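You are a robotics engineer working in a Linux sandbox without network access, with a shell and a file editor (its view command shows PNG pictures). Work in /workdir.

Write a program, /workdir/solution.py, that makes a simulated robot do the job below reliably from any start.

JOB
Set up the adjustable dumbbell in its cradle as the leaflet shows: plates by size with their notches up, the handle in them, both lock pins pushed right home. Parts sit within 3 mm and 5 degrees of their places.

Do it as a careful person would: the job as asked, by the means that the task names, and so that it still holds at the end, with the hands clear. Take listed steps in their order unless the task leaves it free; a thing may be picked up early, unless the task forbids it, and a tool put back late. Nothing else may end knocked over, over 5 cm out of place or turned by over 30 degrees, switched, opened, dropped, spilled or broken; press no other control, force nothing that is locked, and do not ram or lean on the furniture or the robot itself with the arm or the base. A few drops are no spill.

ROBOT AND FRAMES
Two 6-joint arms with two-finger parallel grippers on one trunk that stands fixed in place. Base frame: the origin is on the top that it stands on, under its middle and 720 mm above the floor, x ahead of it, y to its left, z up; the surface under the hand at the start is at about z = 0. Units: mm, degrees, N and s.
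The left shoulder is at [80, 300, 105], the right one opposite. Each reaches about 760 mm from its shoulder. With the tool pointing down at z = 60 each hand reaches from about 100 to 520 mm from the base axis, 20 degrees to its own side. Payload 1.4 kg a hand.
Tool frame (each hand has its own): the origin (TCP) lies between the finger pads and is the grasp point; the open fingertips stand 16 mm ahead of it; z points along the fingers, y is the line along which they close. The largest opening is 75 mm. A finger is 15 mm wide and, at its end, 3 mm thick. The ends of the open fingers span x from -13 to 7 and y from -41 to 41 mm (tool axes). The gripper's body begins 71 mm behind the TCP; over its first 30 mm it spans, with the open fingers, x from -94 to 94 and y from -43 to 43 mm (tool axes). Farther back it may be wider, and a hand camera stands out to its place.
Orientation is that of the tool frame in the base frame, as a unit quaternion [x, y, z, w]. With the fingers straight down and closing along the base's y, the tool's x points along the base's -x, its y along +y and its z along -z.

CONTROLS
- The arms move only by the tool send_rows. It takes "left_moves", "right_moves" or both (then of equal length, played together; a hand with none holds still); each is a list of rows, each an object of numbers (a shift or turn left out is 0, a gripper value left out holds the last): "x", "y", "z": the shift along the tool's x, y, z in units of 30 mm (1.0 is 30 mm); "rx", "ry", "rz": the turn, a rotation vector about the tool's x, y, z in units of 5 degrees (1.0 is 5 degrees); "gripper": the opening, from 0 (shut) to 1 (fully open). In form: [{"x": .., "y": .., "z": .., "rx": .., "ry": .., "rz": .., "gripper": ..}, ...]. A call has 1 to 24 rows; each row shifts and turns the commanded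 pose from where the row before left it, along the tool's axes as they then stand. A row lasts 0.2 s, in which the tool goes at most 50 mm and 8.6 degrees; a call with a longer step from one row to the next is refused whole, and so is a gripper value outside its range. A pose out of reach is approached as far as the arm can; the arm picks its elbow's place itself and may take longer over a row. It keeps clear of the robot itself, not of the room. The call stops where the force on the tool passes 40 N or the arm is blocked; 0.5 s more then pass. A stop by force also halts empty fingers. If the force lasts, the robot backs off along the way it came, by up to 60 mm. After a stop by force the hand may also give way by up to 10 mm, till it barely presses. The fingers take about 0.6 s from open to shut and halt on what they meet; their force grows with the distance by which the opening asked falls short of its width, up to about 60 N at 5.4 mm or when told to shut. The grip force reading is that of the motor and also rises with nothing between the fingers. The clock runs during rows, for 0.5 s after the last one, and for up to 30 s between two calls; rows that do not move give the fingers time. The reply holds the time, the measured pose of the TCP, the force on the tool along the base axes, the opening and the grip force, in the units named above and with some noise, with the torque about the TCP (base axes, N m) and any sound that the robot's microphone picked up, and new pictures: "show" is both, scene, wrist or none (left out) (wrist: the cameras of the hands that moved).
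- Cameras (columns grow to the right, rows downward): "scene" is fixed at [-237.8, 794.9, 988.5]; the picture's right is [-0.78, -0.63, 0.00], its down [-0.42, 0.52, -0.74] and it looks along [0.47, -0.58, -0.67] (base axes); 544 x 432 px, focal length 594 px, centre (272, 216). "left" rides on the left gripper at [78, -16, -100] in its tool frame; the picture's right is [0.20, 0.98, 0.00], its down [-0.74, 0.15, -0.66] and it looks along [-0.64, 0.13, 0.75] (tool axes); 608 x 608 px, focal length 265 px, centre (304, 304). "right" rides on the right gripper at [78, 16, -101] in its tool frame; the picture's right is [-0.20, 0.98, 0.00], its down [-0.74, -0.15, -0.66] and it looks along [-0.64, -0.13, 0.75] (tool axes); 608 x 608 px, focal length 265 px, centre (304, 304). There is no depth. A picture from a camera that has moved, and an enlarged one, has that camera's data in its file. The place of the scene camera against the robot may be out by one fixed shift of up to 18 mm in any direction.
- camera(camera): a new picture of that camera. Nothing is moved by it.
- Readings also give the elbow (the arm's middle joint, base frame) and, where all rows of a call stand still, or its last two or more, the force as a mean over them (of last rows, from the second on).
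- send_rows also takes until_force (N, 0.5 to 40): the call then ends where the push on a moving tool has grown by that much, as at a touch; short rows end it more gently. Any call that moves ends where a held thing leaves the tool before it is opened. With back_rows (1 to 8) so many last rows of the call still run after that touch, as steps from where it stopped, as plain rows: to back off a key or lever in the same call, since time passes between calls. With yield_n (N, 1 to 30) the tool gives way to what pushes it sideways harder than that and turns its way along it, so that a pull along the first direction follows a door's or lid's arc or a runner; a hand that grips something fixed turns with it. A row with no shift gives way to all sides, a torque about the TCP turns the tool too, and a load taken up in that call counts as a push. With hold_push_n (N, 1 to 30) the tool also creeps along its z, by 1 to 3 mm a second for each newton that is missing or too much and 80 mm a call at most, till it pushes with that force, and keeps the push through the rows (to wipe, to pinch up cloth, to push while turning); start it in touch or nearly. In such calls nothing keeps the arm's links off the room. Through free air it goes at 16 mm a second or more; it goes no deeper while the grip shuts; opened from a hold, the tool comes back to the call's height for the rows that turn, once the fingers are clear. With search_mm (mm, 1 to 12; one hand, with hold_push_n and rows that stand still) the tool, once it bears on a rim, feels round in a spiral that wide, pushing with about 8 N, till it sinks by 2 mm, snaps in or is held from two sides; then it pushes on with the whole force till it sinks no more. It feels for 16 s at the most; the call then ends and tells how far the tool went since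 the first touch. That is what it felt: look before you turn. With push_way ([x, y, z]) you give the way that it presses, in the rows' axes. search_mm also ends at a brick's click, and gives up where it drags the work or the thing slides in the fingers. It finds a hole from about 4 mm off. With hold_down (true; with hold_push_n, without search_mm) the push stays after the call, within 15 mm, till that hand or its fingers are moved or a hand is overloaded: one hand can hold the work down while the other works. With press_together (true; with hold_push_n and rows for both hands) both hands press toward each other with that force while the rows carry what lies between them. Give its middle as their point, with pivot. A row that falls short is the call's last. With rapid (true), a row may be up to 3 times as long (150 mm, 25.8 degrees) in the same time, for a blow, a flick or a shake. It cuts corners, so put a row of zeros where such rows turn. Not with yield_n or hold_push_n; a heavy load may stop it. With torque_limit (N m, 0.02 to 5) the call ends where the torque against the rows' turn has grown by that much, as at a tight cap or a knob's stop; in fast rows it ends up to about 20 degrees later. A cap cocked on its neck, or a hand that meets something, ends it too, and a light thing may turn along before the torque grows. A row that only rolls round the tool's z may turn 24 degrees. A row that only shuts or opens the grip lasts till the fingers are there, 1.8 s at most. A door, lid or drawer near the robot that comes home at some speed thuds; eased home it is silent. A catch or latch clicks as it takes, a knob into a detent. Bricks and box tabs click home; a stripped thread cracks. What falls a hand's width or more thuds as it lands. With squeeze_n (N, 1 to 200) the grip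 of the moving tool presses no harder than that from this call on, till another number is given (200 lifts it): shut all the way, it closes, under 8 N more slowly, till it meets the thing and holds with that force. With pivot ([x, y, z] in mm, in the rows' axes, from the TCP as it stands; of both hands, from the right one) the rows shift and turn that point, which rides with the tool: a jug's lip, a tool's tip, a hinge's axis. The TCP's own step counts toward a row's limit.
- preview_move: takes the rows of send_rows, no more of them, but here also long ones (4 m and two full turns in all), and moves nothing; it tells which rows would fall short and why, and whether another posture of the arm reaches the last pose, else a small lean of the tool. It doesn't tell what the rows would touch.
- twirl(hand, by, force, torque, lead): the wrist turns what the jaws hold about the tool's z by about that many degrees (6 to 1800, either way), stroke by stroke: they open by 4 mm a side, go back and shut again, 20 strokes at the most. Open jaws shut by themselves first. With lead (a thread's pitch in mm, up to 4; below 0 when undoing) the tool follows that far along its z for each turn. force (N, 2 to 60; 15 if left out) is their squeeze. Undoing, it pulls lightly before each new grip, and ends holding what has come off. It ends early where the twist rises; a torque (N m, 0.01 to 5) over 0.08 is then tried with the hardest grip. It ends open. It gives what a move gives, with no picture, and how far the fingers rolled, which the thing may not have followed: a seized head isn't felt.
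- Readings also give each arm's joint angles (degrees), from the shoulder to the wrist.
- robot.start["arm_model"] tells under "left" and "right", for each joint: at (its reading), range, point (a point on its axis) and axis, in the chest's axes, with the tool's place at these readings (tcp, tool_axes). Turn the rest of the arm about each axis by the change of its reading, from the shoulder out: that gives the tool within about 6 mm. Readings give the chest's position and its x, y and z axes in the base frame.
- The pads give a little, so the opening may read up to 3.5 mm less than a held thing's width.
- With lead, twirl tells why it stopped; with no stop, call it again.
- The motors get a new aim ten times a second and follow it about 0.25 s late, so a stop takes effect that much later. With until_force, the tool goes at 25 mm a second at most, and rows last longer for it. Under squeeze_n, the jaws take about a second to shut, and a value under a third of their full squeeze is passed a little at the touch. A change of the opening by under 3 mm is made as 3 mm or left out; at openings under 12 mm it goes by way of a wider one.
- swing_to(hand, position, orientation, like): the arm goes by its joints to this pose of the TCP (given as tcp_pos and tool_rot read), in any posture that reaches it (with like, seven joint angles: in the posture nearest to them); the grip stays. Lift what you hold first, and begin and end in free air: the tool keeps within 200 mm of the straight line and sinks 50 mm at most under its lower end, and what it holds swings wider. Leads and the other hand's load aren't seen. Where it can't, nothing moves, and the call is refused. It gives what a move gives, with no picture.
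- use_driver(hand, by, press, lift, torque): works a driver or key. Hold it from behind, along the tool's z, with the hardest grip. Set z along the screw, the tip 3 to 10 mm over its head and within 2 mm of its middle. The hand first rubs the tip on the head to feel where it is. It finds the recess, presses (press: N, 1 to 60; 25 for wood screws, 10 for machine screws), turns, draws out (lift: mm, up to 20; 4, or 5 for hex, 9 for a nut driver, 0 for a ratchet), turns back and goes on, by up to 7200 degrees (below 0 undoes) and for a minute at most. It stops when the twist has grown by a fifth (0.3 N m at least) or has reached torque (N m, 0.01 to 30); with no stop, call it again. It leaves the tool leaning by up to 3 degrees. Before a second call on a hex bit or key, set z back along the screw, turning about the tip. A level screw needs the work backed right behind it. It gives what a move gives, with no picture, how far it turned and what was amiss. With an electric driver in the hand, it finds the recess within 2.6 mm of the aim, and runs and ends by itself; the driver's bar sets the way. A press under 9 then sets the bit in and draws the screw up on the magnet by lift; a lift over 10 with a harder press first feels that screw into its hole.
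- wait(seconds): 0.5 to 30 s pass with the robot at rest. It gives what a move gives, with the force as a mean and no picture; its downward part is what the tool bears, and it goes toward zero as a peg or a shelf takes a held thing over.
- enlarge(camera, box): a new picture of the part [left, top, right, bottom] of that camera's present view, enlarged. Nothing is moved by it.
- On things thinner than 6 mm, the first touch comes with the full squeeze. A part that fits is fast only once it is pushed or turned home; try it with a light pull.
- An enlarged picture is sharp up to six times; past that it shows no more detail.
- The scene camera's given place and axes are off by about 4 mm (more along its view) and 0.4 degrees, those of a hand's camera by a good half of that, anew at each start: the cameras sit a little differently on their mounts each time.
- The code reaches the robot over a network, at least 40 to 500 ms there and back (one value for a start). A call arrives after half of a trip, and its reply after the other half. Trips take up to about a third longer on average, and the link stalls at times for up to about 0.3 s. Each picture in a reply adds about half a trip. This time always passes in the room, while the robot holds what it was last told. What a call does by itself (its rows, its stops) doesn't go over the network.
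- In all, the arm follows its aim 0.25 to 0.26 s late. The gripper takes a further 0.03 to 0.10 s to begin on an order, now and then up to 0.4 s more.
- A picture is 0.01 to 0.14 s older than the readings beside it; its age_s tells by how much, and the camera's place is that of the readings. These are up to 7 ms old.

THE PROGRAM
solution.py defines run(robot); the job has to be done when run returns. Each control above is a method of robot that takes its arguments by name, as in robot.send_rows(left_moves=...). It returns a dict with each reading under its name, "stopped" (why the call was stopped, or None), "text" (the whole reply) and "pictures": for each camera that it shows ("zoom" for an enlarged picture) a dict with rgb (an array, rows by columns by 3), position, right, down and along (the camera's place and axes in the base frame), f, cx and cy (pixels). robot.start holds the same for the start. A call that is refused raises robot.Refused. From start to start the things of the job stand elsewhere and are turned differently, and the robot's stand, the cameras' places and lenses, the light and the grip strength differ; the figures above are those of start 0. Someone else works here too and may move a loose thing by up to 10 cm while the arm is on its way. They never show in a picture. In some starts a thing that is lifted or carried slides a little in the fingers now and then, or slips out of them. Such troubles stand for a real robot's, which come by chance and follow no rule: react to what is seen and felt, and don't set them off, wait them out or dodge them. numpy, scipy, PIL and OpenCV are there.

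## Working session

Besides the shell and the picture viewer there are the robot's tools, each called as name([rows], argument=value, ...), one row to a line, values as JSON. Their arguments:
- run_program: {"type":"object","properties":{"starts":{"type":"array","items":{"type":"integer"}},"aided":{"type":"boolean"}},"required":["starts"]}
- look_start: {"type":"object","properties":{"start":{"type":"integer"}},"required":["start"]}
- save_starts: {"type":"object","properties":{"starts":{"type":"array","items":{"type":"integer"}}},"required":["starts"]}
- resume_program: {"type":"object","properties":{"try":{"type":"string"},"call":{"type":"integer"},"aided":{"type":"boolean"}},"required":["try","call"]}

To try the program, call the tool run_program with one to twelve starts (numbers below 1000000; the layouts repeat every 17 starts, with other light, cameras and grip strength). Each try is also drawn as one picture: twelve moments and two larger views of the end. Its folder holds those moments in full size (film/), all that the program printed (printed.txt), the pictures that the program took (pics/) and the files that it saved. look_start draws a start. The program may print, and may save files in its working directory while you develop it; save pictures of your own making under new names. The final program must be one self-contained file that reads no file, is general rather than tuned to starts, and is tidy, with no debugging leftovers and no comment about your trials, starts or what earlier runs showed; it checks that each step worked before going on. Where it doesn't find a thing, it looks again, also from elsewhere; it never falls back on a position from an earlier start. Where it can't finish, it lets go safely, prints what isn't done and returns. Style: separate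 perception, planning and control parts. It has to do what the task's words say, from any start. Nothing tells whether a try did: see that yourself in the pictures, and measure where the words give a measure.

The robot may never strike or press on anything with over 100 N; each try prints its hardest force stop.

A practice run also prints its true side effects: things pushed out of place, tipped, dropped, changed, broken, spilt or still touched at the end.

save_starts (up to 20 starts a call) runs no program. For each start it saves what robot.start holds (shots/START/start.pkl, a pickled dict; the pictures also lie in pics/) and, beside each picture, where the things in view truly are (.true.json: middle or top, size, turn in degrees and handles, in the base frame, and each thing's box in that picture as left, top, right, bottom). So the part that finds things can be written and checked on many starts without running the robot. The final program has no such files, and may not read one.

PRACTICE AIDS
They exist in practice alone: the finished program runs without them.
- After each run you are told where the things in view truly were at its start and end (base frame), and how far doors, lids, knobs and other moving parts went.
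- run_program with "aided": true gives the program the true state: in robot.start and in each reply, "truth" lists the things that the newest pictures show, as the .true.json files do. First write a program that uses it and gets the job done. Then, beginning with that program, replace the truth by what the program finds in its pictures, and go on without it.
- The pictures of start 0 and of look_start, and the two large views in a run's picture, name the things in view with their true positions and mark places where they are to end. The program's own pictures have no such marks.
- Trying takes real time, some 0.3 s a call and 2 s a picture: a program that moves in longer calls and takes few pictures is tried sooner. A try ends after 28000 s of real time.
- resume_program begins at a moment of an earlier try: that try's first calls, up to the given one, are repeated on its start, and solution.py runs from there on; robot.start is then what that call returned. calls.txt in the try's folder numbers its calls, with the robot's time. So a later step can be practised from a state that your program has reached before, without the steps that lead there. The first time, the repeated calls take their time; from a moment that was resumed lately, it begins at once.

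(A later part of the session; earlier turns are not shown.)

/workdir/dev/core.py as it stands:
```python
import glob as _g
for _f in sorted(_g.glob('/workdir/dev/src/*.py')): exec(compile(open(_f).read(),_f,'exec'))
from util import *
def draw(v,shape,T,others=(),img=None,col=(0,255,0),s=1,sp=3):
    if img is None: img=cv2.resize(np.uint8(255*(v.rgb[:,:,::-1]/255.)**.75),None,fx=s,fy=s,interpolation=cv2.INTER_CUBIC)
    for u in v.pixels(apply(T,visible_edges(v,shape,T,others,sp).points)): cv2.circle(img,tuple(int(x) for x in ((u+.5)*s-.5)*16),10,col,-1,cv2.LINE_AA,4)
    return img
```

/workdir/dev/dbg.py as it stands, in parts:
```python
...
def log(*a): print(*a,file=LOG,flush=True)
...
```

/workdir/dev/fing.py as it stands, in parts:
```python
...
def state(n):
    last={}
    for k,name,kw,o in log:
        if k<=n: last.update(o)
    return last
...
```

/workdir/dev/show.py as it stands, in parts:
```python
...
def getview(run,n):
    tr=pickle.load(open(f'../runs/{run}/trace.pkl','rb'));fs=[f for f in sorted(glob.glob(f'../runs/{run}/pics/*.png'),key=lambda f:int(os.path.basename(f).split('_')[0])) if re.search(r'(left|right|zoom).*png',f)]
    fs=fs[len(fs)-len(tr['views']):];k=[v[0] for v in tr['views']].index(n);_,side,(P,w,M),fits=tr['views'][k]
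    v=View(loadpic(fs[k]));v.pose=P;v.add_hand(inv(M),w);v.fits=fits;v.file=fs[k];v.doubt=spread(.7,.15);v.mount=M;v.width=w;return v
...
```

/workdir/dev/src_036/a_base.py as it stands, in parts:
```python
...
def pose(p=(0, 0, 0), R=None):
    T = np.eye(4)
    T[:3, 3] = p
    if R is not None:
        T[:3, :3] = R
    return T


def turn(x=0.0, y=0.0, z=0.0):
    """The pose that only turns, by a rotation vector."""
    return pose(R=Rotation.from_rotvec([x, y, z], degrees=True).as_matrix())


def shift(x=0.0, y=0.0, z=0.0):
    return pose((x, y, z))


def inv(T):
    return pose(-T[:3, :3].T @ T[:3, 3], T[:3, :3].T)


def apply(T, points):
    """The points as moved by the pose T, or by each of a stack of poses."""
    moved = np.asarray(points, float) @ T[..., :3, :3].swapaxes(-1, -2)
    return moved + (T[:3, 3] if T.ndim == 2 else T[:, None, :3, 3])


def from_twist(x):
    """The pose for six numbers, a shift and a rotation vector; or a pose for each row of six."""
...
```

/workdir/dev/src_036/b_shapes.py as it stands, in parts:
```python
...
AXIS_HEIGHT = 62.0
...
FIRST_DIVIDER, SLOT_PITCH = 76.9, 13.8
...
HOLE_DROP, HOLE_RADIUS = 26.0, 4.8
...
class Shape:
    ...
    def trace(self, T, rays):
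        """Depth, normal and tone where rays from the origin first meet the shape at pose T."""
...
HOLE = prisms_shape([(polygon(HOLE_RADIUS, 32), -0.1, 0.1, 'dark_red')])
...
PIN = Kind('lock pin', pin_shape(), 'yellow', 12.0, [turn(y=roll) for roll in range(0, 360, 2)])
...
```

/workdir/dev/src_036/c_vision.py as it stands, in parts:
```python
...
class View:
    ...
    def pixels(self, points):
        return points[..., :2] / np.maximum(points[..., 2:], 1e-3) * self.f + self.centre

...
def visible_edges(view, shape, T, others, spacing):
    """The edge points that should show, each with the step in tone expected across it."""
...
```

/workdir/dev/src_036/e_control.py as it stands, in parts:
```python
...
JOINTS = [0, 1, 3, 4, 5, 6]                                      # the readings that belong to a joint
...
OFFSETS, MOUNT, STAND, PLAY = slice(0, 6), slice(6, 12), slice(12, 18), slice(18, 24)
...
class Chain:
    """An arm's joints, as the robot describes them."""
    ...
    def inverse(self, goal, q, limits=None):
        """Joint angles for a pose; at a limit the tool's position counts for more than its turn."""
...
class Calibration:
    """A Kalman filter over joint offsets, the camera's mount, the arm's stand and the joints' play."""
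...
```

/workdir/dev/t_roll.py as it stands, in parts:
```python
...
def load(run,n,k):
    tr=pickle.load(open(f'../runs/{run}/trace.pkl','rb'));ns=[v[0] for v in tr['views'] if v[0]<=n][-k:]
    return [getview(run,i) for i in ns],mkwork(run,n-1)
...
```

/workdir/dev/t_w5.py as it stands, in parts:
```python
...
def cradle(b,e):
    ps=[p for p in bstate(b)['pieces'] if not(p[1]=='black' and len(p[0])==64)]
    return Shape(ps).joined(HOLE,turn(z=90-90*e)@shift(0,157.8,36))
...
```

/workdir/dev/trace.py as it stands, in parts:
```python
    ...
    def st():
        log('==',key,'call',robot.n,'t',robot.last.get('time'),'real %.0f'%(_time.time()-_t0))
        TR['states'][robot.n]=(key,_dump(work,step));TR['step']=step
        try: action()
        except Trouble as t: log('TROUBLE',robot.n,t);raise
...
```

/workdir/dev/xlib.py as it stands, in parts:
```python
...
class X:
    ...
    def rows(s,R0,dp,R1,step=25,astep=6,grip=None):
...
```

run_program(starts=[509,506], aided=true)

```text
start 509: the program ran to its end; ended at 1197 s after 584 calls; force stops 0; side effects: none; picture: runs/038_start509/film.png
truly, at the start (base frame, mm): large weight plate middle [455.0, 312.0, 57.0], turned -90.0 degrees; large weight plate middle [455.0, 198.0, 57.0], turned -90.0 degrees; medium weight plate middle [455.0, 350.0, 51.0], turned -90.0 degrees; medium weight plate middle [455.0, 236.0, 51.0], turned -90.0 degrees; small weight plate middle [455.0, 160.0, 45.0], turned -90.0 degrees; small weight plate middle [455.0, 274.0, 45.0], turned -90.0 degrees; lock pin middle [230.0, 268.0, 12.0], turned -1.0 degrees; large weight plate middle [455.0, -390.0, 57.0], turned -90.0 degrees; large weight plate middle [455.0, -276.0, 57.0], turned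 -90.0 degrees; medium weight plate middle [455.0, -238.0, 51.0], turned -90.0 degrees; medium weight plate middle [455.0, -352.0, 51.0], turned -90.0 degrees; small weight plate middle [455.0, -200.0, 45.0], turned -90.0 degrees; small weight plate middle [455.0, -314.0, 45.0], turned -90.0 degrees; lock pin middle [230.0, -308.0, 12.0], turned -179.0 degrees; dumbbell handle middle [229.0, -9.0, 40.0], turned -94.0 degrees; steel handle weight middle [230.0, 495.0, 50.0], turned -90.0 degrees
truly, at the end (base frame, mm): large weight plate middle [351.0, 64.0, 62.0], turned -90.0 degrees; large weight plate middle [350.0, 78.0, 62.0], turned -90.0 degrees; medium weight plate middle [350.0, 105.0, 62.0], turned -90.0 degrees; medium weight plate middle [350.0, 91.0, 62.0], turned -90.0 degrees; small weight plate middle [350.0, 132.0, 62.0], turned -90.0 degrees; small weight plate middle [350.0, 119.0, 62.0], turned -90.0 degrees; lock pin middle [350.0, 100.0, 35.0], turned 0.0 degrees; large weight plate middle [350.0, -104.0, 62.0], turned -90.0 degrees; large weight plate middle [350.0, -117.0, 62.0], turned -90.0 degrees; medium weight plate middle [350.0, -145.0, 62.0], turned -90.0 degrees; medium weight plate middle [350.0, -131.0, 62.0], turned -90.0 degrees; small weight plate middle [350.0, -172.0, 62.0], turned -90.0 degrees; small weight plate middle [350.0, -159.0, 62.0], turned -90.0 degrees; lock pin middle [350.0, -140.0, 35.0], turned 180.0 degrees; dumbbell handle middle [350.0, -20.0, 62.0], turned -90.0 degrees; dumbbell leaflet middle [629.0, -20.0, 133.0], turned -90.0 degrees
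Trouble: the black plate slipped out of the fingers.
Trouble: the pin does not find its hole.
The dumbbell is set up.

start 506: the program ran to its end; ended at 871 s after 524 calls; force stops 0; side effects: none; picture: runs/038_start506/film.png
truly, at the start (base frame, mm): large weight plate middle [455.0, 312.0, 57.0], turned -90.0 degrees; large weight plate middle [455.0, 198.0, 57.0], turned -90.0 degrees; medium weight plate middle [455.0, 350.0, 51.0], turned -90.0 degrees; medium weight plate middle [455.0, 236.0, 51.0], turned -90.0 degrees; small weight plate middle [455.0, 160.0, 45.0], turned -90.0 degrees; small weight plate middle [455.0, 274.0, 45.0], turned -90.0 degrees; lock pin middle [230.0, 268.0, 12.0], turned -1.0 degrees; large weight plate middle [455.0, -390.0, 57.0], turned -90.0 degrees; large weight plate middle [455.0, -276.0, 57.0], turned -90.0 degrees; medium weight plate middle [455.0, -238.0, 51.0], turned -90.0 degrees; medium weight plate middle [455.0, -352.0, 51.0], turned -90.0 degrees; small weight plate middle [455.0, -200.0, 45.0], turned -90.0 degrees; small weight plate middle [455.0, -314.0, 45.0], turned -90.0 degrees; lock pin middle [230.0, -308.0, 12.0], turned -179.0 degrees; dumbbell handle middle [182.0, -30.0, 40.0], turned -107.0 degrees; steel handle weight middle [230.0, 495.0, 50.0], turned -90.0 degrees
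truly, at the end (base frame, mm): large weight plate middle [350.0, 64.0, 62.0], turned -90.0 degrees; large weight plate middle [350.0, 77.0, 62.0], turned -90.0 degrees; medium weight plate middle [350.0, 91.0, 62.0], turned -90.0 degrees; medium weight plate middle [350.0, 105.0, 62.0], turned -90.0 degrees; small weight plate middle [349.0, 132.0, 62.0], turned -90.0 degrees; small weight plate middle [350.0, 119.0, 62.0], turned -90.0 degrees; lock pin middle [350.0, 100.0, 35.0], turned 0.0 degrees; large weight plate middle [350.0, -104.0, 62.0], turned -90.0 degrees; large weight plate middle [351.0, -117.0, 62.0], turned -90.0 degrees; medium weight plate middle [350.0, -145.0, 62.0], turned -90.0 degrees; medium weight plate middle [349.0, -131.0, 62.0], turned -90.0 degrees; small weight plate middle [350.0, -172.0, 62.0], turned -90.0 degrees; small weight plate middle [350.0, -159.0, 62.0], turned -90.0 degrees; lock pin middle [350.0, -140.0, 35.0], turned 180.0 degrees; dumbbell handle middle [350.0, -20.0, 62.0], turned -90.0 degrees; dumbbell leaflet middle [629.0, -20.0, 133.0], turned -90.0 degrees
Trouble: the pin does not find its hole.
The dumbbell is set up.
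```

```bash
cd /workdir/dev; for s in 509 506; do echo "--- $s"; grep -n "^==.*pin\|TROUBLE\|^cal" ../runs/038_start$s/log.txt; done; sed -n '/push the left lock/,$p' ../runs/038_start509/log.txt | sed -e 's/array(//g; s/  */ /g; s/\[ /[/g' | cut -c1-150 | head -90
```

```text
--- 509
389:TROUBLE 276 the black plate slipped out of the fingers
547:== push the left lock pin home call 380 t None real 1063
657:TROUBLE 473 the pin does not find its hole
658:== push the left lock pin home call 473 t None real 1229
728:== push the right lock pin home call 534 t None real 1353
781:cal [-4.8 -0.6  0.2  1.8  1.  -0.9 -0.8 -0.6  0.2  0.1 -0.2 -0.1 12.7 35.2  2.7 -0.   0.1  3.6]
782:cal [ -3.1   0.1   0.6   1.3  -0.7  -2.8   2.1   0.6  -3.1   0.3  -0.1  -0.   -6.9 -24.   -1.9   0.1   0.4  -0.3]
--- 506
485:== push the left lock pin home call 351 t None real 760
590:TROUBLE 440 the pin does not find its hole
591:== push the left lock pin home call 440 t None real 910
624:== push the right lock pin home call 469 t None real 977
686:cal [  2.3  -0.6   0.    1.4  -0.4  -1.5  -0.2   0.4   1.6   0.1  -0.1   0.1 -27.3  -6.3   3.2  -0.    0.1  -4.5]
687:cal [ -3.1  -0.4   0.7   3.3   0.5   1.2  -1.4  -0.8   3.5   0.2  -0.1   0.1  -7.8 -32.7   1.3  -0.2   0.1  -3.8]
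== push the left lock pin home call 380 t None real 1063
 go 381 r [-29. -181. 236.] err [-4.4 0.8 0.7 0.4 0.2 -0.1] F [0.1 0. 1. ] w 74.8 
 orient 382 r 0.51 775 
 go 383 l [-103. 270. 166.] err [0.8 0.5 0.8 -0.4 0.1 -0. ] F [0.3 -0.7 -0.2] w 75.0 
 orient 384 l 0.49 936 
 sight 384 yellow 0.46 141 [-119.3 325.8 12.3 0. -0. -0.1] true-est [-0.7 -0.8 -0.2] y-1.0 t90
 found lock pin [[-119.0, 326.0, 12.0, 0.0, -0.0, -0.0]]
 go 385 l [-119. 347. 111.] err [-2.4 -0.2 -0.5 0.1 0.4 -0. ] F [-0.1 0.8 0.6] w 50.0 
 sight 386 yellow 0.47 131 [-121.5 323.2 13.1 -0.2 -0. -0.8] true-est [2.1 1.8 -1.2] y-1.0 t90
 go 387 l [-121. 345. 67.] err [-1.6 -1.4 -0.3 -0.1 0. -0.4] F [-0.4 0.4 1.7] w 50.0 
 sight 388 yellow 0.49 130 [-121.6 321.9 13.2 0. 0. -0.6] true-est [2. 3.1 -1.2] y-1.0 t90
 go 389 l [-121. 344. 37.] err [-0.3 -0.3 -1.1 -0.4 0.3 0.1] F [-1. -0.4 0.9] w 50.0 
 sight 390 yellow 0.49 130 [-121.9 323.3 14.8 -0.3 0. -0.6] true-est [2.2 1.7 -3. ] y-1.0 t90
 go 391 l [-122. 345. 24.] err [0.1 -0.3 -0.5 -0.1 -0.1 -0. ] F [0.6 -0.6 0.1] w 50.0 
 grip 392 0 22.6 
 go 393 l [-122. 345. 68.] err [3.3 2.1 0.6 0.8 -0.7 0.1] F [-0.9 -0.7 -0.9] w 22.6 
 go 394 l [-70. 351. 52.] err [-0.9 1. -0.5 0.4 0.2 0.3] F [-1.1 -0.5 -0.5] w 22.6 
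 sight 395 yellow 0.85 124 [-71.1 331.8 44.2 0.2 0.3 0.2] true-est [2. 2.2 -4.1] y-66.0 t90
 sight 395 yellow 0.85 124 [-71.1 331.8 44.3 0.2 0.3 0.2] true-est [1.9 2.2 -4.1] y-66.0 t90
 go 396 l [-0. 290. 65.] err [-0.7 -0.2 -1.3 -0.2 0.4 0.2] F [-0.5 0. -0.5] w 22.6 
 orient 397 l 0.67 160 
 go 398 l [-0. 287. 43.] err [-1.6 -0.7 -1.3 -0. 0.6 0.1] F [0.5 0.2 0.2] w 22.6 
 orient 399 l 0.69 122 
 sight 399 dark_red 0.76 55 [0. 157.8 36.1 -0. 0. -0. ] 
 go 400 l [3. 295. 68.] err [0.8 0.6 0.6 -0.2 -0.2 0.1] F [0.6 -0.5 -0.6] w 22.6 
 orient 401 l 0.66 157 
 go 402 l [1. 281. 51.] err [0.1 -1.2 -0.1 -0.3 -0.1 -0.3] F [0.4 0.8 0.1] w 22.6 
 orient 403 l 0.67 161 
 sight 403 dark_red 0.83 59 [0.1 157.8 35.9 -0. 0. -0. ] 
 go 404 l [3. 295. 68.] err [1.2 1.7 0.2 0.4 -0.4 -0.2] F [-0.8 -1.4 -1.5] w 22.6 
 orient 405 l 0.66 161 
 go 406 l [1. 281. 50.] err [-0.9 1.1 -0.4 0.4 0.1 0. ] F [-0.2 -0.2 0.8] w 22.6 
 orient 407 l 0.67 163 
 sight 407 dark_red 0.79 73 [0.1 157.8 35.9 -0. 0. -0. ] 
 go 408 l [3. 295. 68.] err [1.1 -0.1 0.1 -0. -0.3 -0.1] F [-0.6 -0.6 -0.5] w 22.6 
 orient 409 l 0.64 158 
 go 410 l [1. 281. 50.] err [0.6 -0.4 -0.3 0. -0.1 -0.1] F [-0.6 1.2 -0.1] w 22.6 
 orient 411 l 0.68 163 
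 sight 411 dark_red 0.88 65 [0.1 157.8 35.9 -0. 0. -0. ] 
 go 412 l [-0. 265. 43.] err [0.6 8.7 -0.3 1.2 -0.5 0.3] F [-0.8 6.8 -0.3] w 22.6 
 orient 413 l 0.64 156 
 go 414 l [-0. 295. 43.] err [1.8 0.8 1.4 0.1 -0.4 0.1] F [-0.7 -0.9 -1.1] w 22.6 
 go 416 l [-70. 351. 51.] err [0.1 0.9 -0.4 -0. -0.4 -0.1] F [0.9 1. -1.1] w 22.6 
 sight 417 yellow 0.86 124 [-70.2 331.5 43.4 0.1 -0.4 -0.2] true-est [0.3 -3.5 -1.4] y138.0 t90
 sight 417 yellow 0.86 124 [-70.2 331.5 43.4 0.1 -0.4 -0.2] true-est [0.3 -3.5 -1.4] y138.0 t90
 go 418 l [-1. 290. 65.] err [1.2 -0.1 0.8 0.1 -0.2 0.3] F [-1.3 -1.5 -0.3] w 22.6 
 orient 419 l 0.64 125 
 go 420 l [-1. 287. 43.] err [-1.4 -1.3 0.3 -0.3 0.4 0.1] F [0.4 0.4 0.3] w 22.6 
 orient 421 l 0.68 152 
 sight 421 dark_red 0.71 85 [0.2 157.8 35.9 -0. -0. 0. ] 
 go 422 l [2. 295. 67.] err [0.1 0.7 0.3 0. -0.3 0. ] F [-0.1 1. -1.5] w 22.6 
 orient 423 l 0.72 161 
 go 424 l [0. 281. 50.] err [-1.4 0.1 -0.3 -0.1 0.3 -0.1] F [0.5 0.5 -0.7] w 22.6 
 orient 425 l 0.68 159 
 sight 425 dark_red 0.77 66 [0.1 157.8 35.9 -0. 0. -0. ] 
 go 426 l [2. 295. 67.] err [1.2 0.8 -1. 0.4 -0.2 0. ] F [-0.3 -0.5 -0.5] w 22.6 
 orient 427 l 0.68 159 
 go 428 l [0. 281. 50.] err [-0.1 0.1 -1.1 0.3 0.2 -0.2] F [-0.2 0.1 0.8] w 22.6 
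 orient 429 l 0.66 162 
 sight 429 dark_red 0.77 70 [0. 157.8 36. -0. 0. -0. ] 
 go 430 l [2. 295. 67.] err [1.7 0.7 1.6 0. -0.7 0. ] F [-1.2 -0.3 -0.5] w 22.6 
 orient 431 l 0.69 157 
 go 432 l [0. 281. 50.] err [-0.4 0.1 -0.3 -0.2 -0.1 0.1] F [0.4 0.3 -0.4] w 22.6 
 orient 433 l 0.67 160 
 sight 433 dark_red 0.82 64 [0.1 157.8 35.9 -0. 0. -0. ] 
 go 434 l [-0. 265. 43.] err [0.2 8.5 -0.9 1.3 -0.5 0.2] F [-1. 7. 0.5] w 22.6 
 orient 435 l 0.60 161 
 go 436 l [-0. 295. 43.] err [0.9 1.2 0.6 0.3 -0.3 -0.2] F [-1. -1.1 0. ] w 22.6 
 go 438 l [-71. 351. 51.] err [-0.3 0.5 -0.4 -0.1 -0.2 -0.1] F [1.3 0.4 -1. ] w 22.6 
 sight 439 yellow 0.86 124 [-70.7 331.5 43.6 0. -0.3 0. ] true-est [0.7 -3.5 -1.5] y115.0 t91
 sight 439 yellow 0.86 124 [-70.7 331.5 43.6 0. -0.2 0. ] true-est [0.7 -3.5 -1.6] y115.0 t91
 go 440 l [-1. 290. 64.] err [0.7 -1.1 0.3 0.1 -0.1 0.5] F [-0.6 -0.8 -0.9] w 22.6 
 orient 441 l 0.66 135 
 go 442 l [-1. 287. 42.] err [-1.5 0. -1.1 -0. 0.3 -0.1] F [0.2 0.1 0. ] w 22.6 
 orient 443 l 0.66 114 
 sight 443 dark_red 0.71 51 [0. 157.8 36.1 -0. 0. -0. ] 
 go 444 l [2. 295. 67.] err [2. 1.1 0.7 -0.2 -0.1 0. ] F [2.1 -0.2 -0.3] w 22.6 
 orient 445 l 0.69 156 
 go 446 l [0. 281. 50.] err [0.3 -0.8 1.1 -0.1 0. -0.1] F [0.1 1.2 -0.8] w 22.6 
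 orient 447 l 0.68 160 
 sight 447 dark_red 0.82 58 [0.1 157.8 35.9 -0. 0. -0. ] 
 go 448 l [2. 295. 67.] err [1.9 1.3 -0.8 0.1 -0.4 -0.2] F [-0.2 -0.3 -0.5] w 22.6 
 orient 449 l 0.69 159 
 go 450 l [0. 281. 50.] err [-0.4 -0.4 -1. -0. 0.2 0. ] F [-0.4 0.3 0.3] w 22.6 
 orient 451 l 0.68 161 
 sight 451 dark_red 0.83 67 [0.1 157.8 36. -0. 0. -0. ] 
 go 452 l [-1. 265. 42.] err [0.8 9. -1.7 1.1 -0.6 0.4] F [0.3 5.5 0.2] w 22.6 
 orient 453 l 0.65 158 
 go 454 l [-1. 295. 42.] err [1.9 1.4 0.3 0.1 -0.4 -0.3] F [-1.1 -0.7 -0.7] w 22.6 
 go 456 l [-71. 351. 50.] err [-1.8 0.3 -0.8 0.1 0.1 -0.1] F [0.8 0.2 -1.3] w 22.6 
```

```bash
cd /workdir/dev; cat show.py; cat src/c_vision.py
```

```text
"""show.py run cols scale crop call..."""
from core import *
import re,os
KIND={k.colour:k for k in[HANDLE,PIN,*PLATES.values()]}
def getview(run,n):
    tr=pickle.load(open(f'../runs/{run}/trace.pkl','rb'));fs=[f for f in sorted(glob.glob(f'../runs/{run}/pics/*.png'),key=lambda f:int(os.path.basename(f).split('_')[0])) if re.search(r'(left|right|zoom).*png',f)]
    fs=fs[len(fs)-len(tr['views']):];k=[v[0] for v in tr['views']].index(n);_,side,(P,w,M),fits=tr['views'][k]
    v=View(loadpic(fs[k]));v.pose=P;v.add_hand(inv(M),w);v.fits=fits;v.file=fs[k];v.doubt=spread(.7,.15);v.mount=M;v.width=w;return v
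if __name__=='__main__':
    run=sys.argv[1];cols=int(sys.argv[2]);s=float(sys.argv[3]);crop=eval(sys.argv[4]);ims=[]
    for n in sys.argv[5:]:
        v=getview(run,int(n));im=cv2.resize(np.uint8(255*(v.rgb[:,:,::-1]/255.)**.7),None,fx=s,fy=s,interpolation=cv2.INTER_CUBIC)
        if v.fits:
            c,T,_=max(v.fits,key=lambda f:f[2]);draw(v,KIND[c].shape,inv(v.pose)@T,img=im,s=s)
        im=im[int(crop[1]*s):int(crop[3]*s),int(crop[0]*s):int(crop[2]*s)].copy();cv2.putText(im,n,(4,16),0,.55,(0,255,255));ims.append(im)
    ims+=[ims[0]*0]*(-len(ims)%cols);cv2.imwrite('/tmp/a.png',np.vstack([np.hstack(ims[k:k+cols]) for k in range(0,len(ims),cols)]))
_TR={}
def truth_at(run,n):
    if run not in _TR: _TR[run]=pickle.load(open(f'../runs/{run}/calls.pkl','rb'))[0]
    t=[c for c in _TR[run] if c[0]==n][0][3]['truth'];return t['things'] if isinstance(t,dict) else t
def state_at(run,n):
    st=pickle.load(open(f'../runs/{run}/trace.pkl','rb'))['states'];k=max(k for k in st if k<n);return st[k][0],pickle.loads(st[k][1])
def resized(v,s):
    p=dict(rgb=cv2.resize(v.rgb,None,fx=s,fy=s,interpolation=cv2.INTER_AREA),position=v.reported[:3,3],right=v.reported[:3,0],down=v.reported[:3,1],along=v.reported[:3,2]);s=p['rgb'].shape[0]/v.rgb.shape[0]
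    p.update(f=v.f*s,cx=(v.centre[0]+.5)*s,cy=(v.centre[1]+.5)*s);w=View(p);w.pose,w.doubt,w.fits=v.pose,v.doubt,v.fits;w.add_hand(inv(v.mount),v.width);return w
# ---------------------------------------------------------------------------------------------
# Perception: fitting shapes to the edges in a picture.
# ---------------------------------------------------------------------------------------------

Edges = namedtuple('Edges', 'points directions contrast')    # in the shape's own frame
Fit = namedtuple('Fit', 'pose cov support count')             # pose in the camera's frame


class View:
    """One picture with its camera's data."""

    def __init__(self, picture):
        self.rgb = np.ascontiguousarray(picture['rgb'])
        self.f = float(picture['f'])
        self.centre = np.array([picture['cx'], picture['cy']], float) - 0.5
        axes = np.c_[picture['right'], picture['down'], picture['along']]
        self.reported = pose(picture['position'], Rotation.from_matrix(axes).as_matrix())
        self.size = np.array(self.rgb.shape[1::-1])
        self.pose, self.doubt = self.reported, np.zeros((6, 6))     # the camera's place, once it is better known
        self.fingers, self.shares = [], None
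        self.wary = False                # whether only those edges count that a shadow can't mimic or shift
        self.free = np.ones(self.rgb.shape[:2], bool)
        self.tone = np.log(cv2.GaussianBlur(self.rgb.astype(np.float32), (0, 0), 0.7) + 12)

    def pixels(self, points):
        return points[..., :2] / np.maximum(points[..., 2:], 1e-3) * self.f + self.centre

    def rays(self, pixels):
        return np.c_[(pixels - self.centre) / self.f, np.ones(len(pixels))]

    def across(self, points, directions):
        """Unit vectors in the picture at right angles to the edges."""
        along = self.pixels(points + 0.1 * directions) - self.pixels(points)
        along /= np.linalg.norm(along, axis=-1, keepdims=True) + 1e-12
        return along[..., ::-1] * [-1, 1]

    def sees(self, points):
        px = self.pixels(points)
        inside = (points[:, 2] > 20) & (px > 4).all(1) & (px < self.size - 5).all(1)
        inside[inside] = self.free[px[inside, 1].astype(int), px[inside, 0].astype(int)]
        return inside

    def cover(self, *point_sets, margin=1):
        """The part of the picture that the hulls of these sets of points cover."""
        mask = np.zeros(self.free.shape, np.uint8)
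        for points in point_sets:
            hull = cv2.convexHull(np.int32(np.clip(self.pixels(points), -5000, 5000)))
            cv2.fillConvexPoly(mask, hull, 1)
            cv2.polylines(mask, [hull], True, 1, 2 * margin)
        return mask > 0

    def outline(self, bodies, margin, colours=COLOURS):
        """The part of the picture that these bodies cover with their pieces of these colours."""
        pieces = [apply(T, corners) for shape, T in bodies for corners, colour in shape.pieces if colour in colours]
        return self.cover(*[corners for corners in pieces if corners[:, 2].min() > 10], margin=margin)

    def add_hand(self, tool, opening):
        """Notes the fingers and rules out their body; tool is the tool's pose in the camera's frame."""
        self.fingers = finger_bodies(tool, opening)
        body = [(x, y, z) for x in (-94, 0) for y in (-80, 80) for z in (-55, -120)]
        self.free &= ~self.cover(apply(tool, body), margin=5)

    def dull(self, points):
        """Within this hull, darkens all that stands out from a plain ground, so that glints make no edges."""
        ground = np.log(cv2.medianBlur(self.rgb, 61).astype(np.float32) + 12)
        strange = np.clip(np.linalg.norm(self.tone - ground, axis=2) / 0.15 - 0.4, 0, 1) * self.cover(points)
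        self.tone += strange[..., None] * (ground - 0.5 - self.tone)


def seen_from(view, bodies):
    return [(shape, inv(view.pose) @ T) for shape, T in bodies]


def read_at(image, pixels):
    px = pixels.astype(np.float32)
    return cv2.remap(image, px[..., 0], px[..., 1], cv2.INTER_LINEAR, borderMode=cv2.BORDER_REPLICATE)


def trace_bodies(bodies, rays):
    depth, normal = np.full(len(rays), np.inf), np.zeros((len(rays), 3))
    tone = np.tile(np.log(COLOURS['table']), (len(rays), 1))
    ways = rays / np.linalg.norm(rays, axis=1)[:, None]
    for shape, T in bodies:
        passing = np.flatnonzero(np.linalg.norm(np.cross(ways, apply(T, shape.middle)), axis=1) < shape.radius)
        if len(passing):
            d, n, t = shape.trace(T, rays[passing])
            nearer = d < depth[passing]
            hit = passing[nearer]
            depth[hit], normal[hit], tone[hit] = d[nearer], n[nearer], t[nearer]
    return depth, normal, tone


def visible_edges(view, shape, T, others, spacing):
    """The edge points that should show, each with the step in tone expected across it."""
    points, directions = shape.edge_points(spacing)
    bodies = [(shape, T), *others, *view.fingers]
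    P = apply(T, points)
    stretch = np.linalg.norm(np.cross(P, directions @ T[:3, :3].T), axis=1) / np.linalg.norm(P, axis=1)
    keep = np.flatnonzero(view.sees(P) & (np.arange(len(P)) * 0.618 % 1 < 1.2 * stretch))     # evenly in the picture
    P = apply(T, points[keep])
    front = trace_bodies(bodies, P / P[:, 2:])[0] > P[:, 2] - 0.3
    keep, P = keep[front], P[front]
    across = view.across(P, directions[keep] @ T[:3, :3].T)
    up = -view.reported[:3, :3].T @ [0, 0, -1]
    tones, lights, clear = [], [], np.ones(len(P), bool)
    for side in (-1, 1):
        rays = view.rays(view.pixels(P) + side * across * 0.25 * view.f / P[:, 2:])
        depth, normal, tone = trace_bodies(bodies, rays)
        behind = np.minimum(depth - P[:, 2], 15)
        adjoining = np.abs(((rays * (P[:, 2] + behind)[:, None] - P) * normal).sum(1)) < 0.05
        behind[adjoining & np.isfinite(depth)] = 0
        lights.append(np.where(np.isfinite(depth), 0.35 * (normal @ up) - 0.015 * np.maximum(behind - 2, 0), 0.35))
        tones.append(tone)
        clear &= behind > -3
    contrast = tones[1] - tones[0] + (lights[1] - lights[0])[:, None]
    clear &= np.linalg.norm(contrast, axis=1) > 0.25
    if view.wary:
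        clear &= (tones[0] != tones[1]).any(1) & (np.abs(apply(view.pose, P)[:, 2]) > 3.5)
        tint = contrast - contrast.mean(1, keepdims=True)
        contrast = np.where(np.linalg.norm(tint, axis=1, keepdims=True) > 0.5, tint, contrast)
    return Edges(points[keep[clear]], directions[keep[clear]], contrast[clear])


def nearest_edges(view, edges, T, reach):
    """For each edge point: the offset to the picture's edge, its weight and its rate with T's twist."""
    P = apply(T, edges.points)
    across = view.across(P, edges.directions @ T[:3, :3].T)
    steps = np.arange(-reach - 1.5, reach + 1.6, 0.5)
    line = view.pixels(P)[:, None] + steps[:, None] * across[:, None]
    along = (across[:, ::-1] * [1, -1])[:, None]
    profile = sum(read_at(view.tone, line + k * along) for k in (-1.5, 0, 1.5)) / 3
    way = edges.contrast / np.linalg.norm(edges.contrast, axis=1)[:, None]
    profile = np.einsum('nkc,nc->nk', profile, way)
    slope, steps = profile[:, 2:] - profile[:, :-2], steps[1:-1]
    inner = slope[:, 1:-1]
    peaks = (inner >= slope[:, :-2]) & (inner > slope[:, 2:]) & (inner > 0)
    merit = np.where(peaks, inner * np.exp(-(steps[1:-1] / reach) ** 2), 0)
    row, best = np.arange(len(P)), merit.argmax(1) + 1
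    a, b, c = slope[row, best - 1], slope[row, best], slope[row, best + 1]
    offset = steps[best] + 0.25 * np.clip((a - c) / np.minimum(a - 2 * b + c, -1e-6), -1, 1)
    weight = np.where(merit.max(1) > 0, np.clip((b - 0.02) / 0.08, 0, 1), 0)
    pull = np.c_[across, -(across * P[:, :2]).sum(1) / P[:, 2]] * view.f / P[:, 2:] @ T[:3, :3]
    return offset, weight, np.c_[pull, np.cross(edges.points, pull) * RAD]


EDGE_NOISE = 2.0     # px; far above a single point's scatter, as neighbours err together


def refine(view, shape, T, prior, cov, others, reaches, spacing=3.0):
    """Pulls the pose T onto the picture's edges, held by the prior pose and its covariance."""
    hold = np.linalg.inv(cov)
    for k, reach in enumerate(reaches):
        if k % 2 == 0:
            edges = visible_edges(view, shape, T, others, spacing)
        if len(edges.points) < 12:
            return Fit(T, cov, 0.0, 0)
        offset, weight, rate = nearest_edges(view, edges, T, reach)
        away, step = to_twist(inv(prior) @ T), np.zeros(6)
        for _ in range(6):
            w = weight / (1 + ((offset - rate @ step) / (0.4 * reach)) ** 2) ** 2 / EDGE_NOISE ** 2
            information = rate.T @ (rate * w[:, None]) + hold
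            step = np.linalg.solve(information, rate.T @ (w * offset) - hold @ away)
        T = T @ from_twist(step)
    support = np.mean(weight * np.exp(-((offset - rate @ step) / 1.2) ** 2))
    return Fit(T, np.linalg.inv(information), float(support), len(offset))


def search(view, edges, T, cov, rng, keep):
    """Poses drawn round T, bred on ever sharper pictures; returns the best few that differ."""
    root = np.linalg.cholesky(cov)
    P = apply(T, edges.points)
    across = view.across(P, edges.directions @ T[:3, :3].T)
    strength = np.linalg.norm(edges.contrast, axis=1)
    rate = nearest_edges(view, edges, T, 1)[2] @ root
    reach = np.sqrt((rate ** 2).sum(1).mean())
    stiffness = rate.T @ rate / len(rate)
    draws = rng.standard_normal((6000, 6)) * 1.2
    for blur in [b for b in (16, 11, 8, 5.5, 4, 2.8) if b < reach / 2] + [2, 1.4]:
        odds = strength ** (3 if blur > 3 else 1)
        use = rng.choice(len(P), 140, p=odds / odds.sum())
        twists = draws @ root.T
        turned = Rotation.from_rotvec(twists[:, 3:], degrees=True).as_matrix()
        moved = edges.points[use] @ turned.transpose(0, 2, 1) + twists[:, None, :3]
        px = view.pixels(apply(T, moved))
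        image = cv2.GaussianBlur(view.tone, (0, 0), 0.6 * blur)
        step = read_at(image, px + 0.8 * blur * across[use]) - read_at(image, px - 0.8 * blur * across[use])
        along = np.einsum('pnc,nc->pn', step, edges.contrast[use] / strength[use, None])
        astray = np.sqrt(np.maximum((step ** 2).sum(2) - along ** 2, 0))
        inside = ((px > 0) & (px < view.size)).all(2)
        agreement = np.tanh(2 * (along - 0.7 * astray) / strength[use]) * inside
        merit = agreement.mean(1) - 0.004 * (draws ** 2).sum(1)
        best = draws[np.argsort(-merit)[:60]]
        jitter = np.linalg.cholesky(np.linalg.inv(stiffness / (0.7 * blur) ** 2 + 4 * np.eye(6)))
        draws = np.vstack([best, best[rng.integers(60, size=2400)] + rng.standard_normal((2400, 6)) @ jitter.T])
    chosen = []
    for draw in best:
        if all((draw - other) @ stiffness @ (draw - other) > 9 for other in chosen):
            chosen.append(draw)
    return [T @ from_twist(root @ draw) for draw in chosen[:keep]]


def locate(view, shape, prior, cov, others=(), enough=0.6, tries=2):
    """Where a shape lies in the camera's frame, given a prior pose and the covariance of its twist."""
    best = refine(view, shape, prior, prior, cov, others, (5, 4, 3, 2, 2))
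    rng = np.random.default_rng(0)
    for _ in range(tries):
        if best.support >= enough:
            break
        edges = visible_edges(view, shape, prior, others, 3.0)
        if len(edges.points) < 12:
            break
        for start in search(view, edges, prior, cov, rng, 3):
            fit = refine(view, shape, start, prior, cov, others, (5, 4, 3, 3, 2, 2))
            best = max(best, fit, key=lambda f: f.support)
    return best


def sight(view, shape, guess, cov, others=(), enough=0.5):
    """Like locate, but all poses are given in the frame that the view's pose is given in."""
    fit = locate(view, shape, inv(view.pose) @ guess, cov, seen_from(view, others), enough)
    return fit._replace(pose=view.pose @ fit.pose)


def sight_held_pin(view, guess, grip_point):
    """Fits a pin over the bare bench. It may have swung in the fingers, which shows by where its shaft ends."""
    swings = from_twist(np.outer(np.arange(20, -20, -0.1), [0, 0, 0, 1, 0, 0]))

    def swung(T):
        poses = T @ shift(y=grip_point) @ swings @ shift(y=-grip_point)
        tones = read_at(view.tone, view.pixels(apply(inv(view.pose) @ poses, [(0, -PIN_LENGTH, 1.6)]))).mean(2)
        return poses[np.cumsum(np.percentile(tones, 90) - 0.25 - tones).argmax()]

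    view.dull(apply(inv(view.pose) @ guess, box_corners((0, -65, 0), (14, 57, 0))))
    first = sight(view, PIN.shape, guess, spread(2, 3, 3, 1.5, 0.1, 1.5), enough=0.42)
    second = sight(view, PIN.shape, swung(first.pose), spread(1, 0.5), enough=0)
    return second._replace(pose=swung(second.pose)) if second.support > first.support - 0.05 else first
```

```bash
cd /workdir/dev; export OMP_NUM_THREADS=1; cat > t_pin7.py <<'P'
from show import *
run=sys.argv[1];ims=[];H=None;s=5
end=1 if len(sys.argv)<4 else int(sys.argv[3])
place=turn(z=90-90*end)@shift(0,FIRST_DIVIDER+SLOT_PITCH*5.5+5,AXIS_HEIGHT-HOLE_DROP)
for n in eval(sys.argv[2]):
    v=getview(run,n)
    pins=[f for f in v.fits if f[0]=='yellow']
    if pins: H=inv(v.pose)@pins[-1][1]
    tip=v.pixels(apply(H,[0,-96,0]));x0,y0=int(tip[0])-40,max(0,int(tip[1])-40)
    im=cv2.resize(np.uint8(255*(v.rgb[y0:y0+80,x0:x0+80,::-1]/255.)**.7),None,fx=s,fy=s,interpolation=cv2.INTER_CUBIC)
    def dots(P,c):
        for u in v.pixels(P): cv2.circle(im,tuple(int(x) for x in ((u-[x0,y0]+.5)*s-.5)*16),14,c,-1,cv2.LINE_AA,4)
    dots(apply(H,visible_edges(v,PIN.shape,H,[],2).points),(0,255,0))
    dots(apply(H,[[0,-96,0]]),(255,255,255))
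    dots(apply(inv(v.pose)@place,HOLE.corners),(0,255,255))
    t=apply(inv(place)@v.pose@H,[0,-96,0]);cam=(inv(place)@v.pose)[:3,3]
    line=cam-t;line/=line[1]
    cv2.putText(im,'%d tip %s miss %s'%(n,t.round(1),(t-t[1]*line)[[0,2]].round(1)),(4,16),0,.45,(0,255,255));ims.append(im)
ims+=[ims[0]*0]*(-len(ims)%4);cv2.imwrite('/tmp/a.png',np.vstack([np.hstack(ims[k:k+4]) for k in range(0,len(ims),4)]))
P
python3 -W ignore t_pin7.py 038_start509 "[395,403,411,413,417,429,433,435]"
```

```text
(no output)
```

View /tmp/a.png

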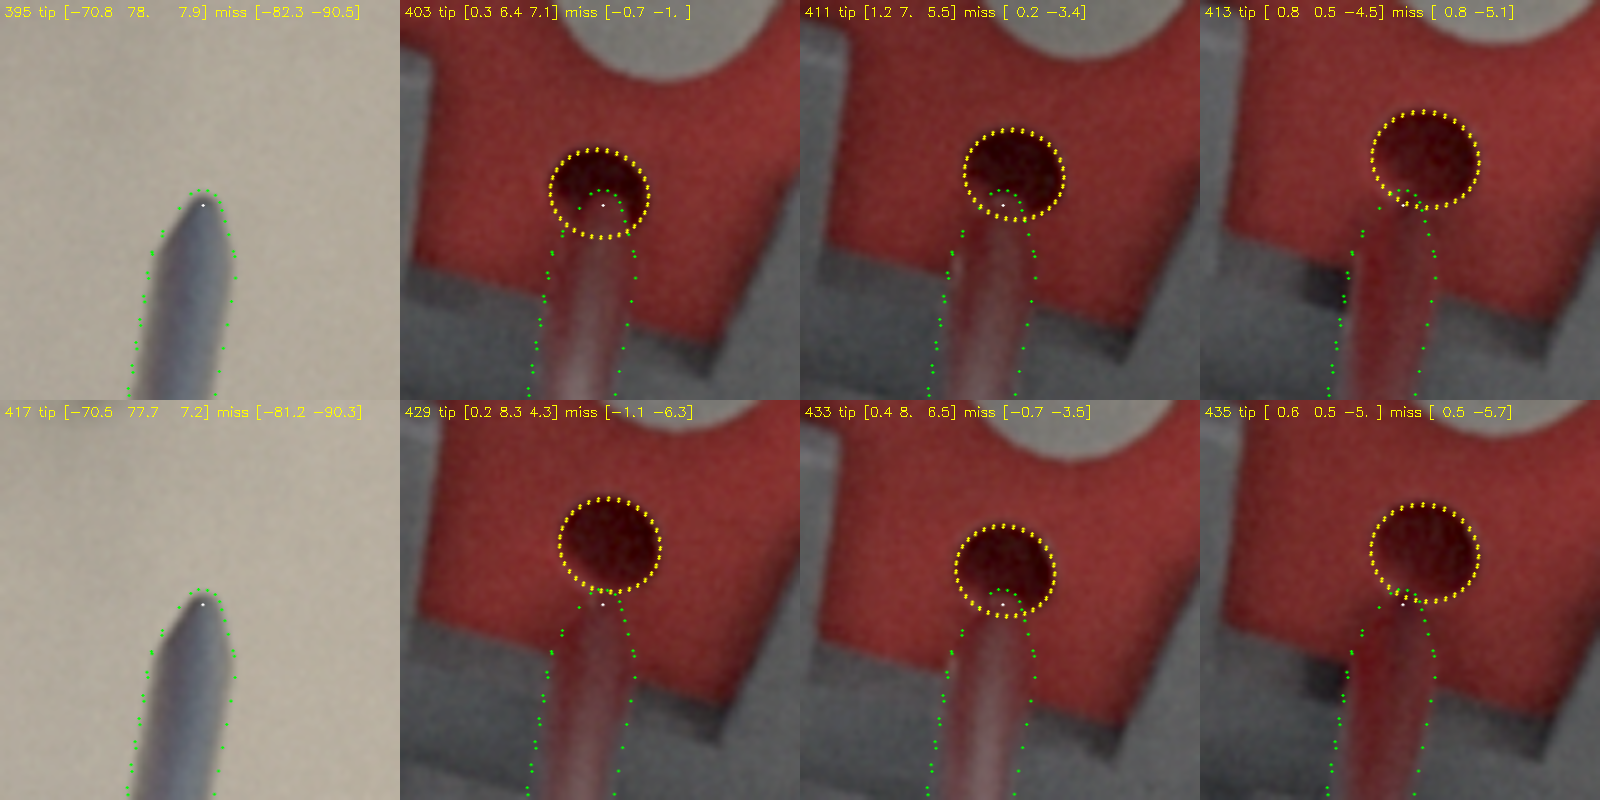

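```bash
cd /workdir/dev; export OMP_NUM_THREADS=1; cat > t_play.py <<'P'
from show import *
import types
def analyse(run,side):
    calls,start=pickle.load(open(f'../runs/{run}/calls.pkl','rb'));tr=pickle.load(open(f'../runs/{run}/trace.pkl','rb'))
    ch=Chain(start['arm_model'][side],pose(start['chest position'],np.transpose(start['chest axes'])))
    d=pickle.loads(tr['states'][max(tr['states'])][1]);st,cov,nm,cr=d['arms'][1 if side=='left' else -1][:4]
    cal=Calibration(ch,nm);cal.cradle=cr;cal.state=st.copy();cal.state[PLAY]=0
    ok={int(l.split()[1]):(float(l.split()[3]),int(l.split()[4])) for l in open(f'../runs/{run}/log.txt') if l.startswith('  orient') and 'FAILED' not in l and l.split()[2]==side[0]}
    V={v[0]:v for v in tr['views'] if v[1]==side}
    q=None;s=np.zeros(6);rows=[]
    for n,name,k,o,_ in calls:
        if f'{side}_tcp_pos' in o:
            tcp=pose(o[f'{side}_tcp_pos'],Rotation.from_quat(o[f'{side}_tool_rot']).as_matrix())
            q2=ch.inverse(tcp,np.array(o[f'{side}_joint angles'])[JOINTS])
            if q is not None: s=np.clip(s+np.where(abs(q2-q)>.05,(q2-q)/.2,0),-1,1)
            q=q2
        if n in V and n in ok and n>20:
            P,w,M=V[n][2];T=P@inv(M)
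            e=ch.inverse(cal.cradle@from_twist(cal.state[STAND])@T,q+cal.state[OFFSETS])-q
            rows.append(np.r_[n,e,s,q])
    return np.array(rows)
if __name__=='__main__':
  for run in sys.argv[1:]:
    for side in('left','right'):
        r=analyse(run,side);de=np.diff(r[:,1:7],axis=0);ds=np.diff(r[:,7:13],axis=0);dq=np.abs(np.diff(r[:,13:19],axis=0)).max(1)<12
        b=[(de[dq,j]@ds[dq,j])/(ds[dq,j]@ds[dq,j]) for j in range(6)]
        print(run,side,dq.sum(),'b',np.round(b,2),'rms before',de[dq].std(0).round(2),'after',(de[dq]-ds[dq]*b).std(0).round(2))
P
python3 -W ignore t_play.py 038_start509 038_start506 029_start401 029_start402 029_start403 029_start404; python3 -W ignore - <<'P'
import sys;sys.path.insert(0,'.')
from t_play import *
r=analyse('038_start509','left');r=r[(r[:,0]>395)&(r[:,0]<440)];np.set_printoptions(precision=2,suppress=True,linewidth=200)
for x in r: print(int(x[0]),x[1:7],x[7:13].round(1),x[13:].round(1))
P
```

```text
038_start509 left 108 b [-0.09  0.    0.01  0.02 -0.01 -0.04] rms before [0.12 0.11 0.1  0.1  0.13 0.11] after [0.07 0.11 0.1  0.1  0.13 0.1 ]
038_start509 right 62 b [-0.09 -0.03 -0.02  0.01 -0.04 -0.01] rms before [0.12 0.1  0.12 0.12 0.1  0.09] after [0.09 0.1  0.12 0.12 0.1  0.09]
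038_start506 left 89 b [-0.08  0.01  0.01  0.01 -0.05  0.01] rms before [0.12 0.09 0.11 0.11 0.11 0.09] after [0.08 0.09 0.11 0.11 0.1  0.09]
038_start506 right 59 b [-0.11 -0.01 -0.04 -0.04 -0.04 -0.03] rms before [0.13 0.1  0.13 0.12 0.12 0.09] after [0.07 0.1  0.13 0.12 0.12 0.08]
029_start401 left 53 b [-0.11 -0.01 -0.05 -0.06 -0.05 -0.03] rms before [0.1  0.06 0.09 0.09 0.09 0.09] after [0.06 0.06 0.08 0.09 0.08 0.09]
029_start401 right 50 b [-0.1  -0.01 -0.02 -0.04 -0.06 -0.02] rms before [0.1  0.07 0.09 0.1  0.11 0.08] after [0.07 0.07 0.09 0.1  0.1  0.08]
029_start402 left 54 b [-0.11  0.02  0.01 -0.01 -0.    0.03] rms before [0.1  0.08 0.14 0.11 0.1  0.08] after [0.05 0.08 0.14 0.11 0.1  0.07]
029_start402 right 57 b [-0.07  0.   -0.03 -0.04 -0.01 -0.03] rms before [0.1  0.09 0.12 0.14 0.1  0.15] after [0.07 0.09 0.11 0.13 0.1  0.14]
029_start403 left 50 b [-0.11  0.01 -0.02 -0.06 -0.05 -0.03] rms before [0.1  0.08 0.09 0.1  0.11 0.09] after [0.07 0.08 0.09 0.1  0.1  0.09]
029_start403 right 54 b [-0.08 -0.    0.01 -0.04  0.02 -0.  ] rms before [0.11 0.09 0.11 0.12 0.11 0.09] after [0.09 0.09 0.11 0.12 0.11 0.09]
029_start404 left 54 b [-0.09 -0.    0.04  0.01 -0.02 -0.  ] rms before [0.09 0.06 0.09 0.11 0.09 0.08] after [0.05 0.06 0.09 0.11 0.09 0.08]
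029_start404 right 57 b [-0.1  -0.01 -0.01 -0.02 -0.03 -0.01] rms before [0.1  0.08 0.1  0.11 0.11 0.09] after [0.05 0.08 0.1  0.11 0.11 0.09]
397 [-5.13 -0.98  0.13  1.8   1.15 -0.93] [ 1.  1. -1. -1. -1.  1.] [-20.2  15.9 114.   61.6  57.5  67.6]
399 [-5.13 -0.98  0.21  1.68  1.09 -0.9 ] [ 1.  1.  1. -1. -1.  1.] [-19.1  17.5 117.6  56.6  57.3  68.2]
401 [-4.94 -1.04  0.16  1.85  1.08 -0.95] [-1. -1. -1.  1. -1. -1.] [-20.6  16.1 112.6  63.2  57.2  66.4]
403 [-5.07 -1.01  0.18  1.79  1.19 -0.83] [ 1.   0.3  1.  -1.  -1.   1. ] [-18.   16.4 116.8  57.4  56.7  68.9]
405 [-4.93 -1.01  0.2   1.8   0.95 -0.83] [-1. -1. -1.  1.  1. -1.] [-20.6  16.1 112.4  63.   57.8  66.2]
407 [-5.03 -0.83  0.02  1.91  1.14 -1.  ] [ 1.  -1.   1.  -1.  -0.4  1. ] [-18.3  16.  117.   57.4  57.5  69.2]
409 [-4.91 -0.98  0.17  1.72  1.05 -0.79] [-1.  -0.4 -1.   1.  -1.  -1. ] [-20.4  16.1 112.6  62.9  57.4  66.5]
411 [-5.02 -0.99  0.28  1.64  1.16 -0.77] [ 1. -0.  1. -1. -1.  1.] [-18.1  16.2 116.9  57.2  57.1  69.3]
413 [-5.14 -0.82  0.23  1.74  1.36 -0.86] [ 1. -1.  1. -1.  1.  1.] [-16.4  15.1 119.4  53.7  57.5  71.8]
419 [-5.06 -0.77  0.1   1.71  1.15 -0.91] [ 1.  1. -1. -1. -1.  1.] [-19.7  15.  114.4  61.6  57.   67.9]
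421 [-5.13 -0.96  0.2   1.7   1.19 -0.94] [ 1.  1.  1. -1. -1.  1.] [-19.2  17.1 117.7  56.6  56.9  68.2]
423 [-4.88 -0.89  0.15  1.76  1.05 -0.83] [-1.  -1.  -1.   1.   0.9 -1. ] [-20.7  15.9 113.   62.8  57.3  66.4]
425 [-5.13 -0.9   0.14  1.77  1.15 -1.06] [ 1.   0.2  1.  -1.  -0.7  1. ] [-18.4  16.1 117.2  57.5  57.   69.2]
427 [-4.93 -0.94  0.06  1.86  1.07 -0.97] [-1.  -0.1 -1.   1.   1.  -1. ] [-20.5  16.1 112.9  62.6  57.6  66.8]
429 [-5.12 -0.85  0.15  1.73  1.09 -0.98] [ 1.   1.   1.  -1.  -0.4  1. ] [-18.2  16.3 117.   57.3  57.4  69.4]
431 [-4.93 -0.89  0.13  1.89  1.11 -0.96] [-1. -1. -1.  1. -1. -1.] [-20.7  15.8 112.7  62.8  57.2  66.5]
433 [-5.04 -0.89  0.07  1.85  1.25 -1.01] [ 1.  -0.1  1.  -1.  -1.   1. ] [-18.4  16.  117.4  57.   56.7  69.3]
435 [-5.15 -1.02  0.3   1.63  1.4  -0.77] [ 1. -1.  1. -1.  1.  1.] [-16.4  15.  119.8  53.4  57.5  71.9]
```

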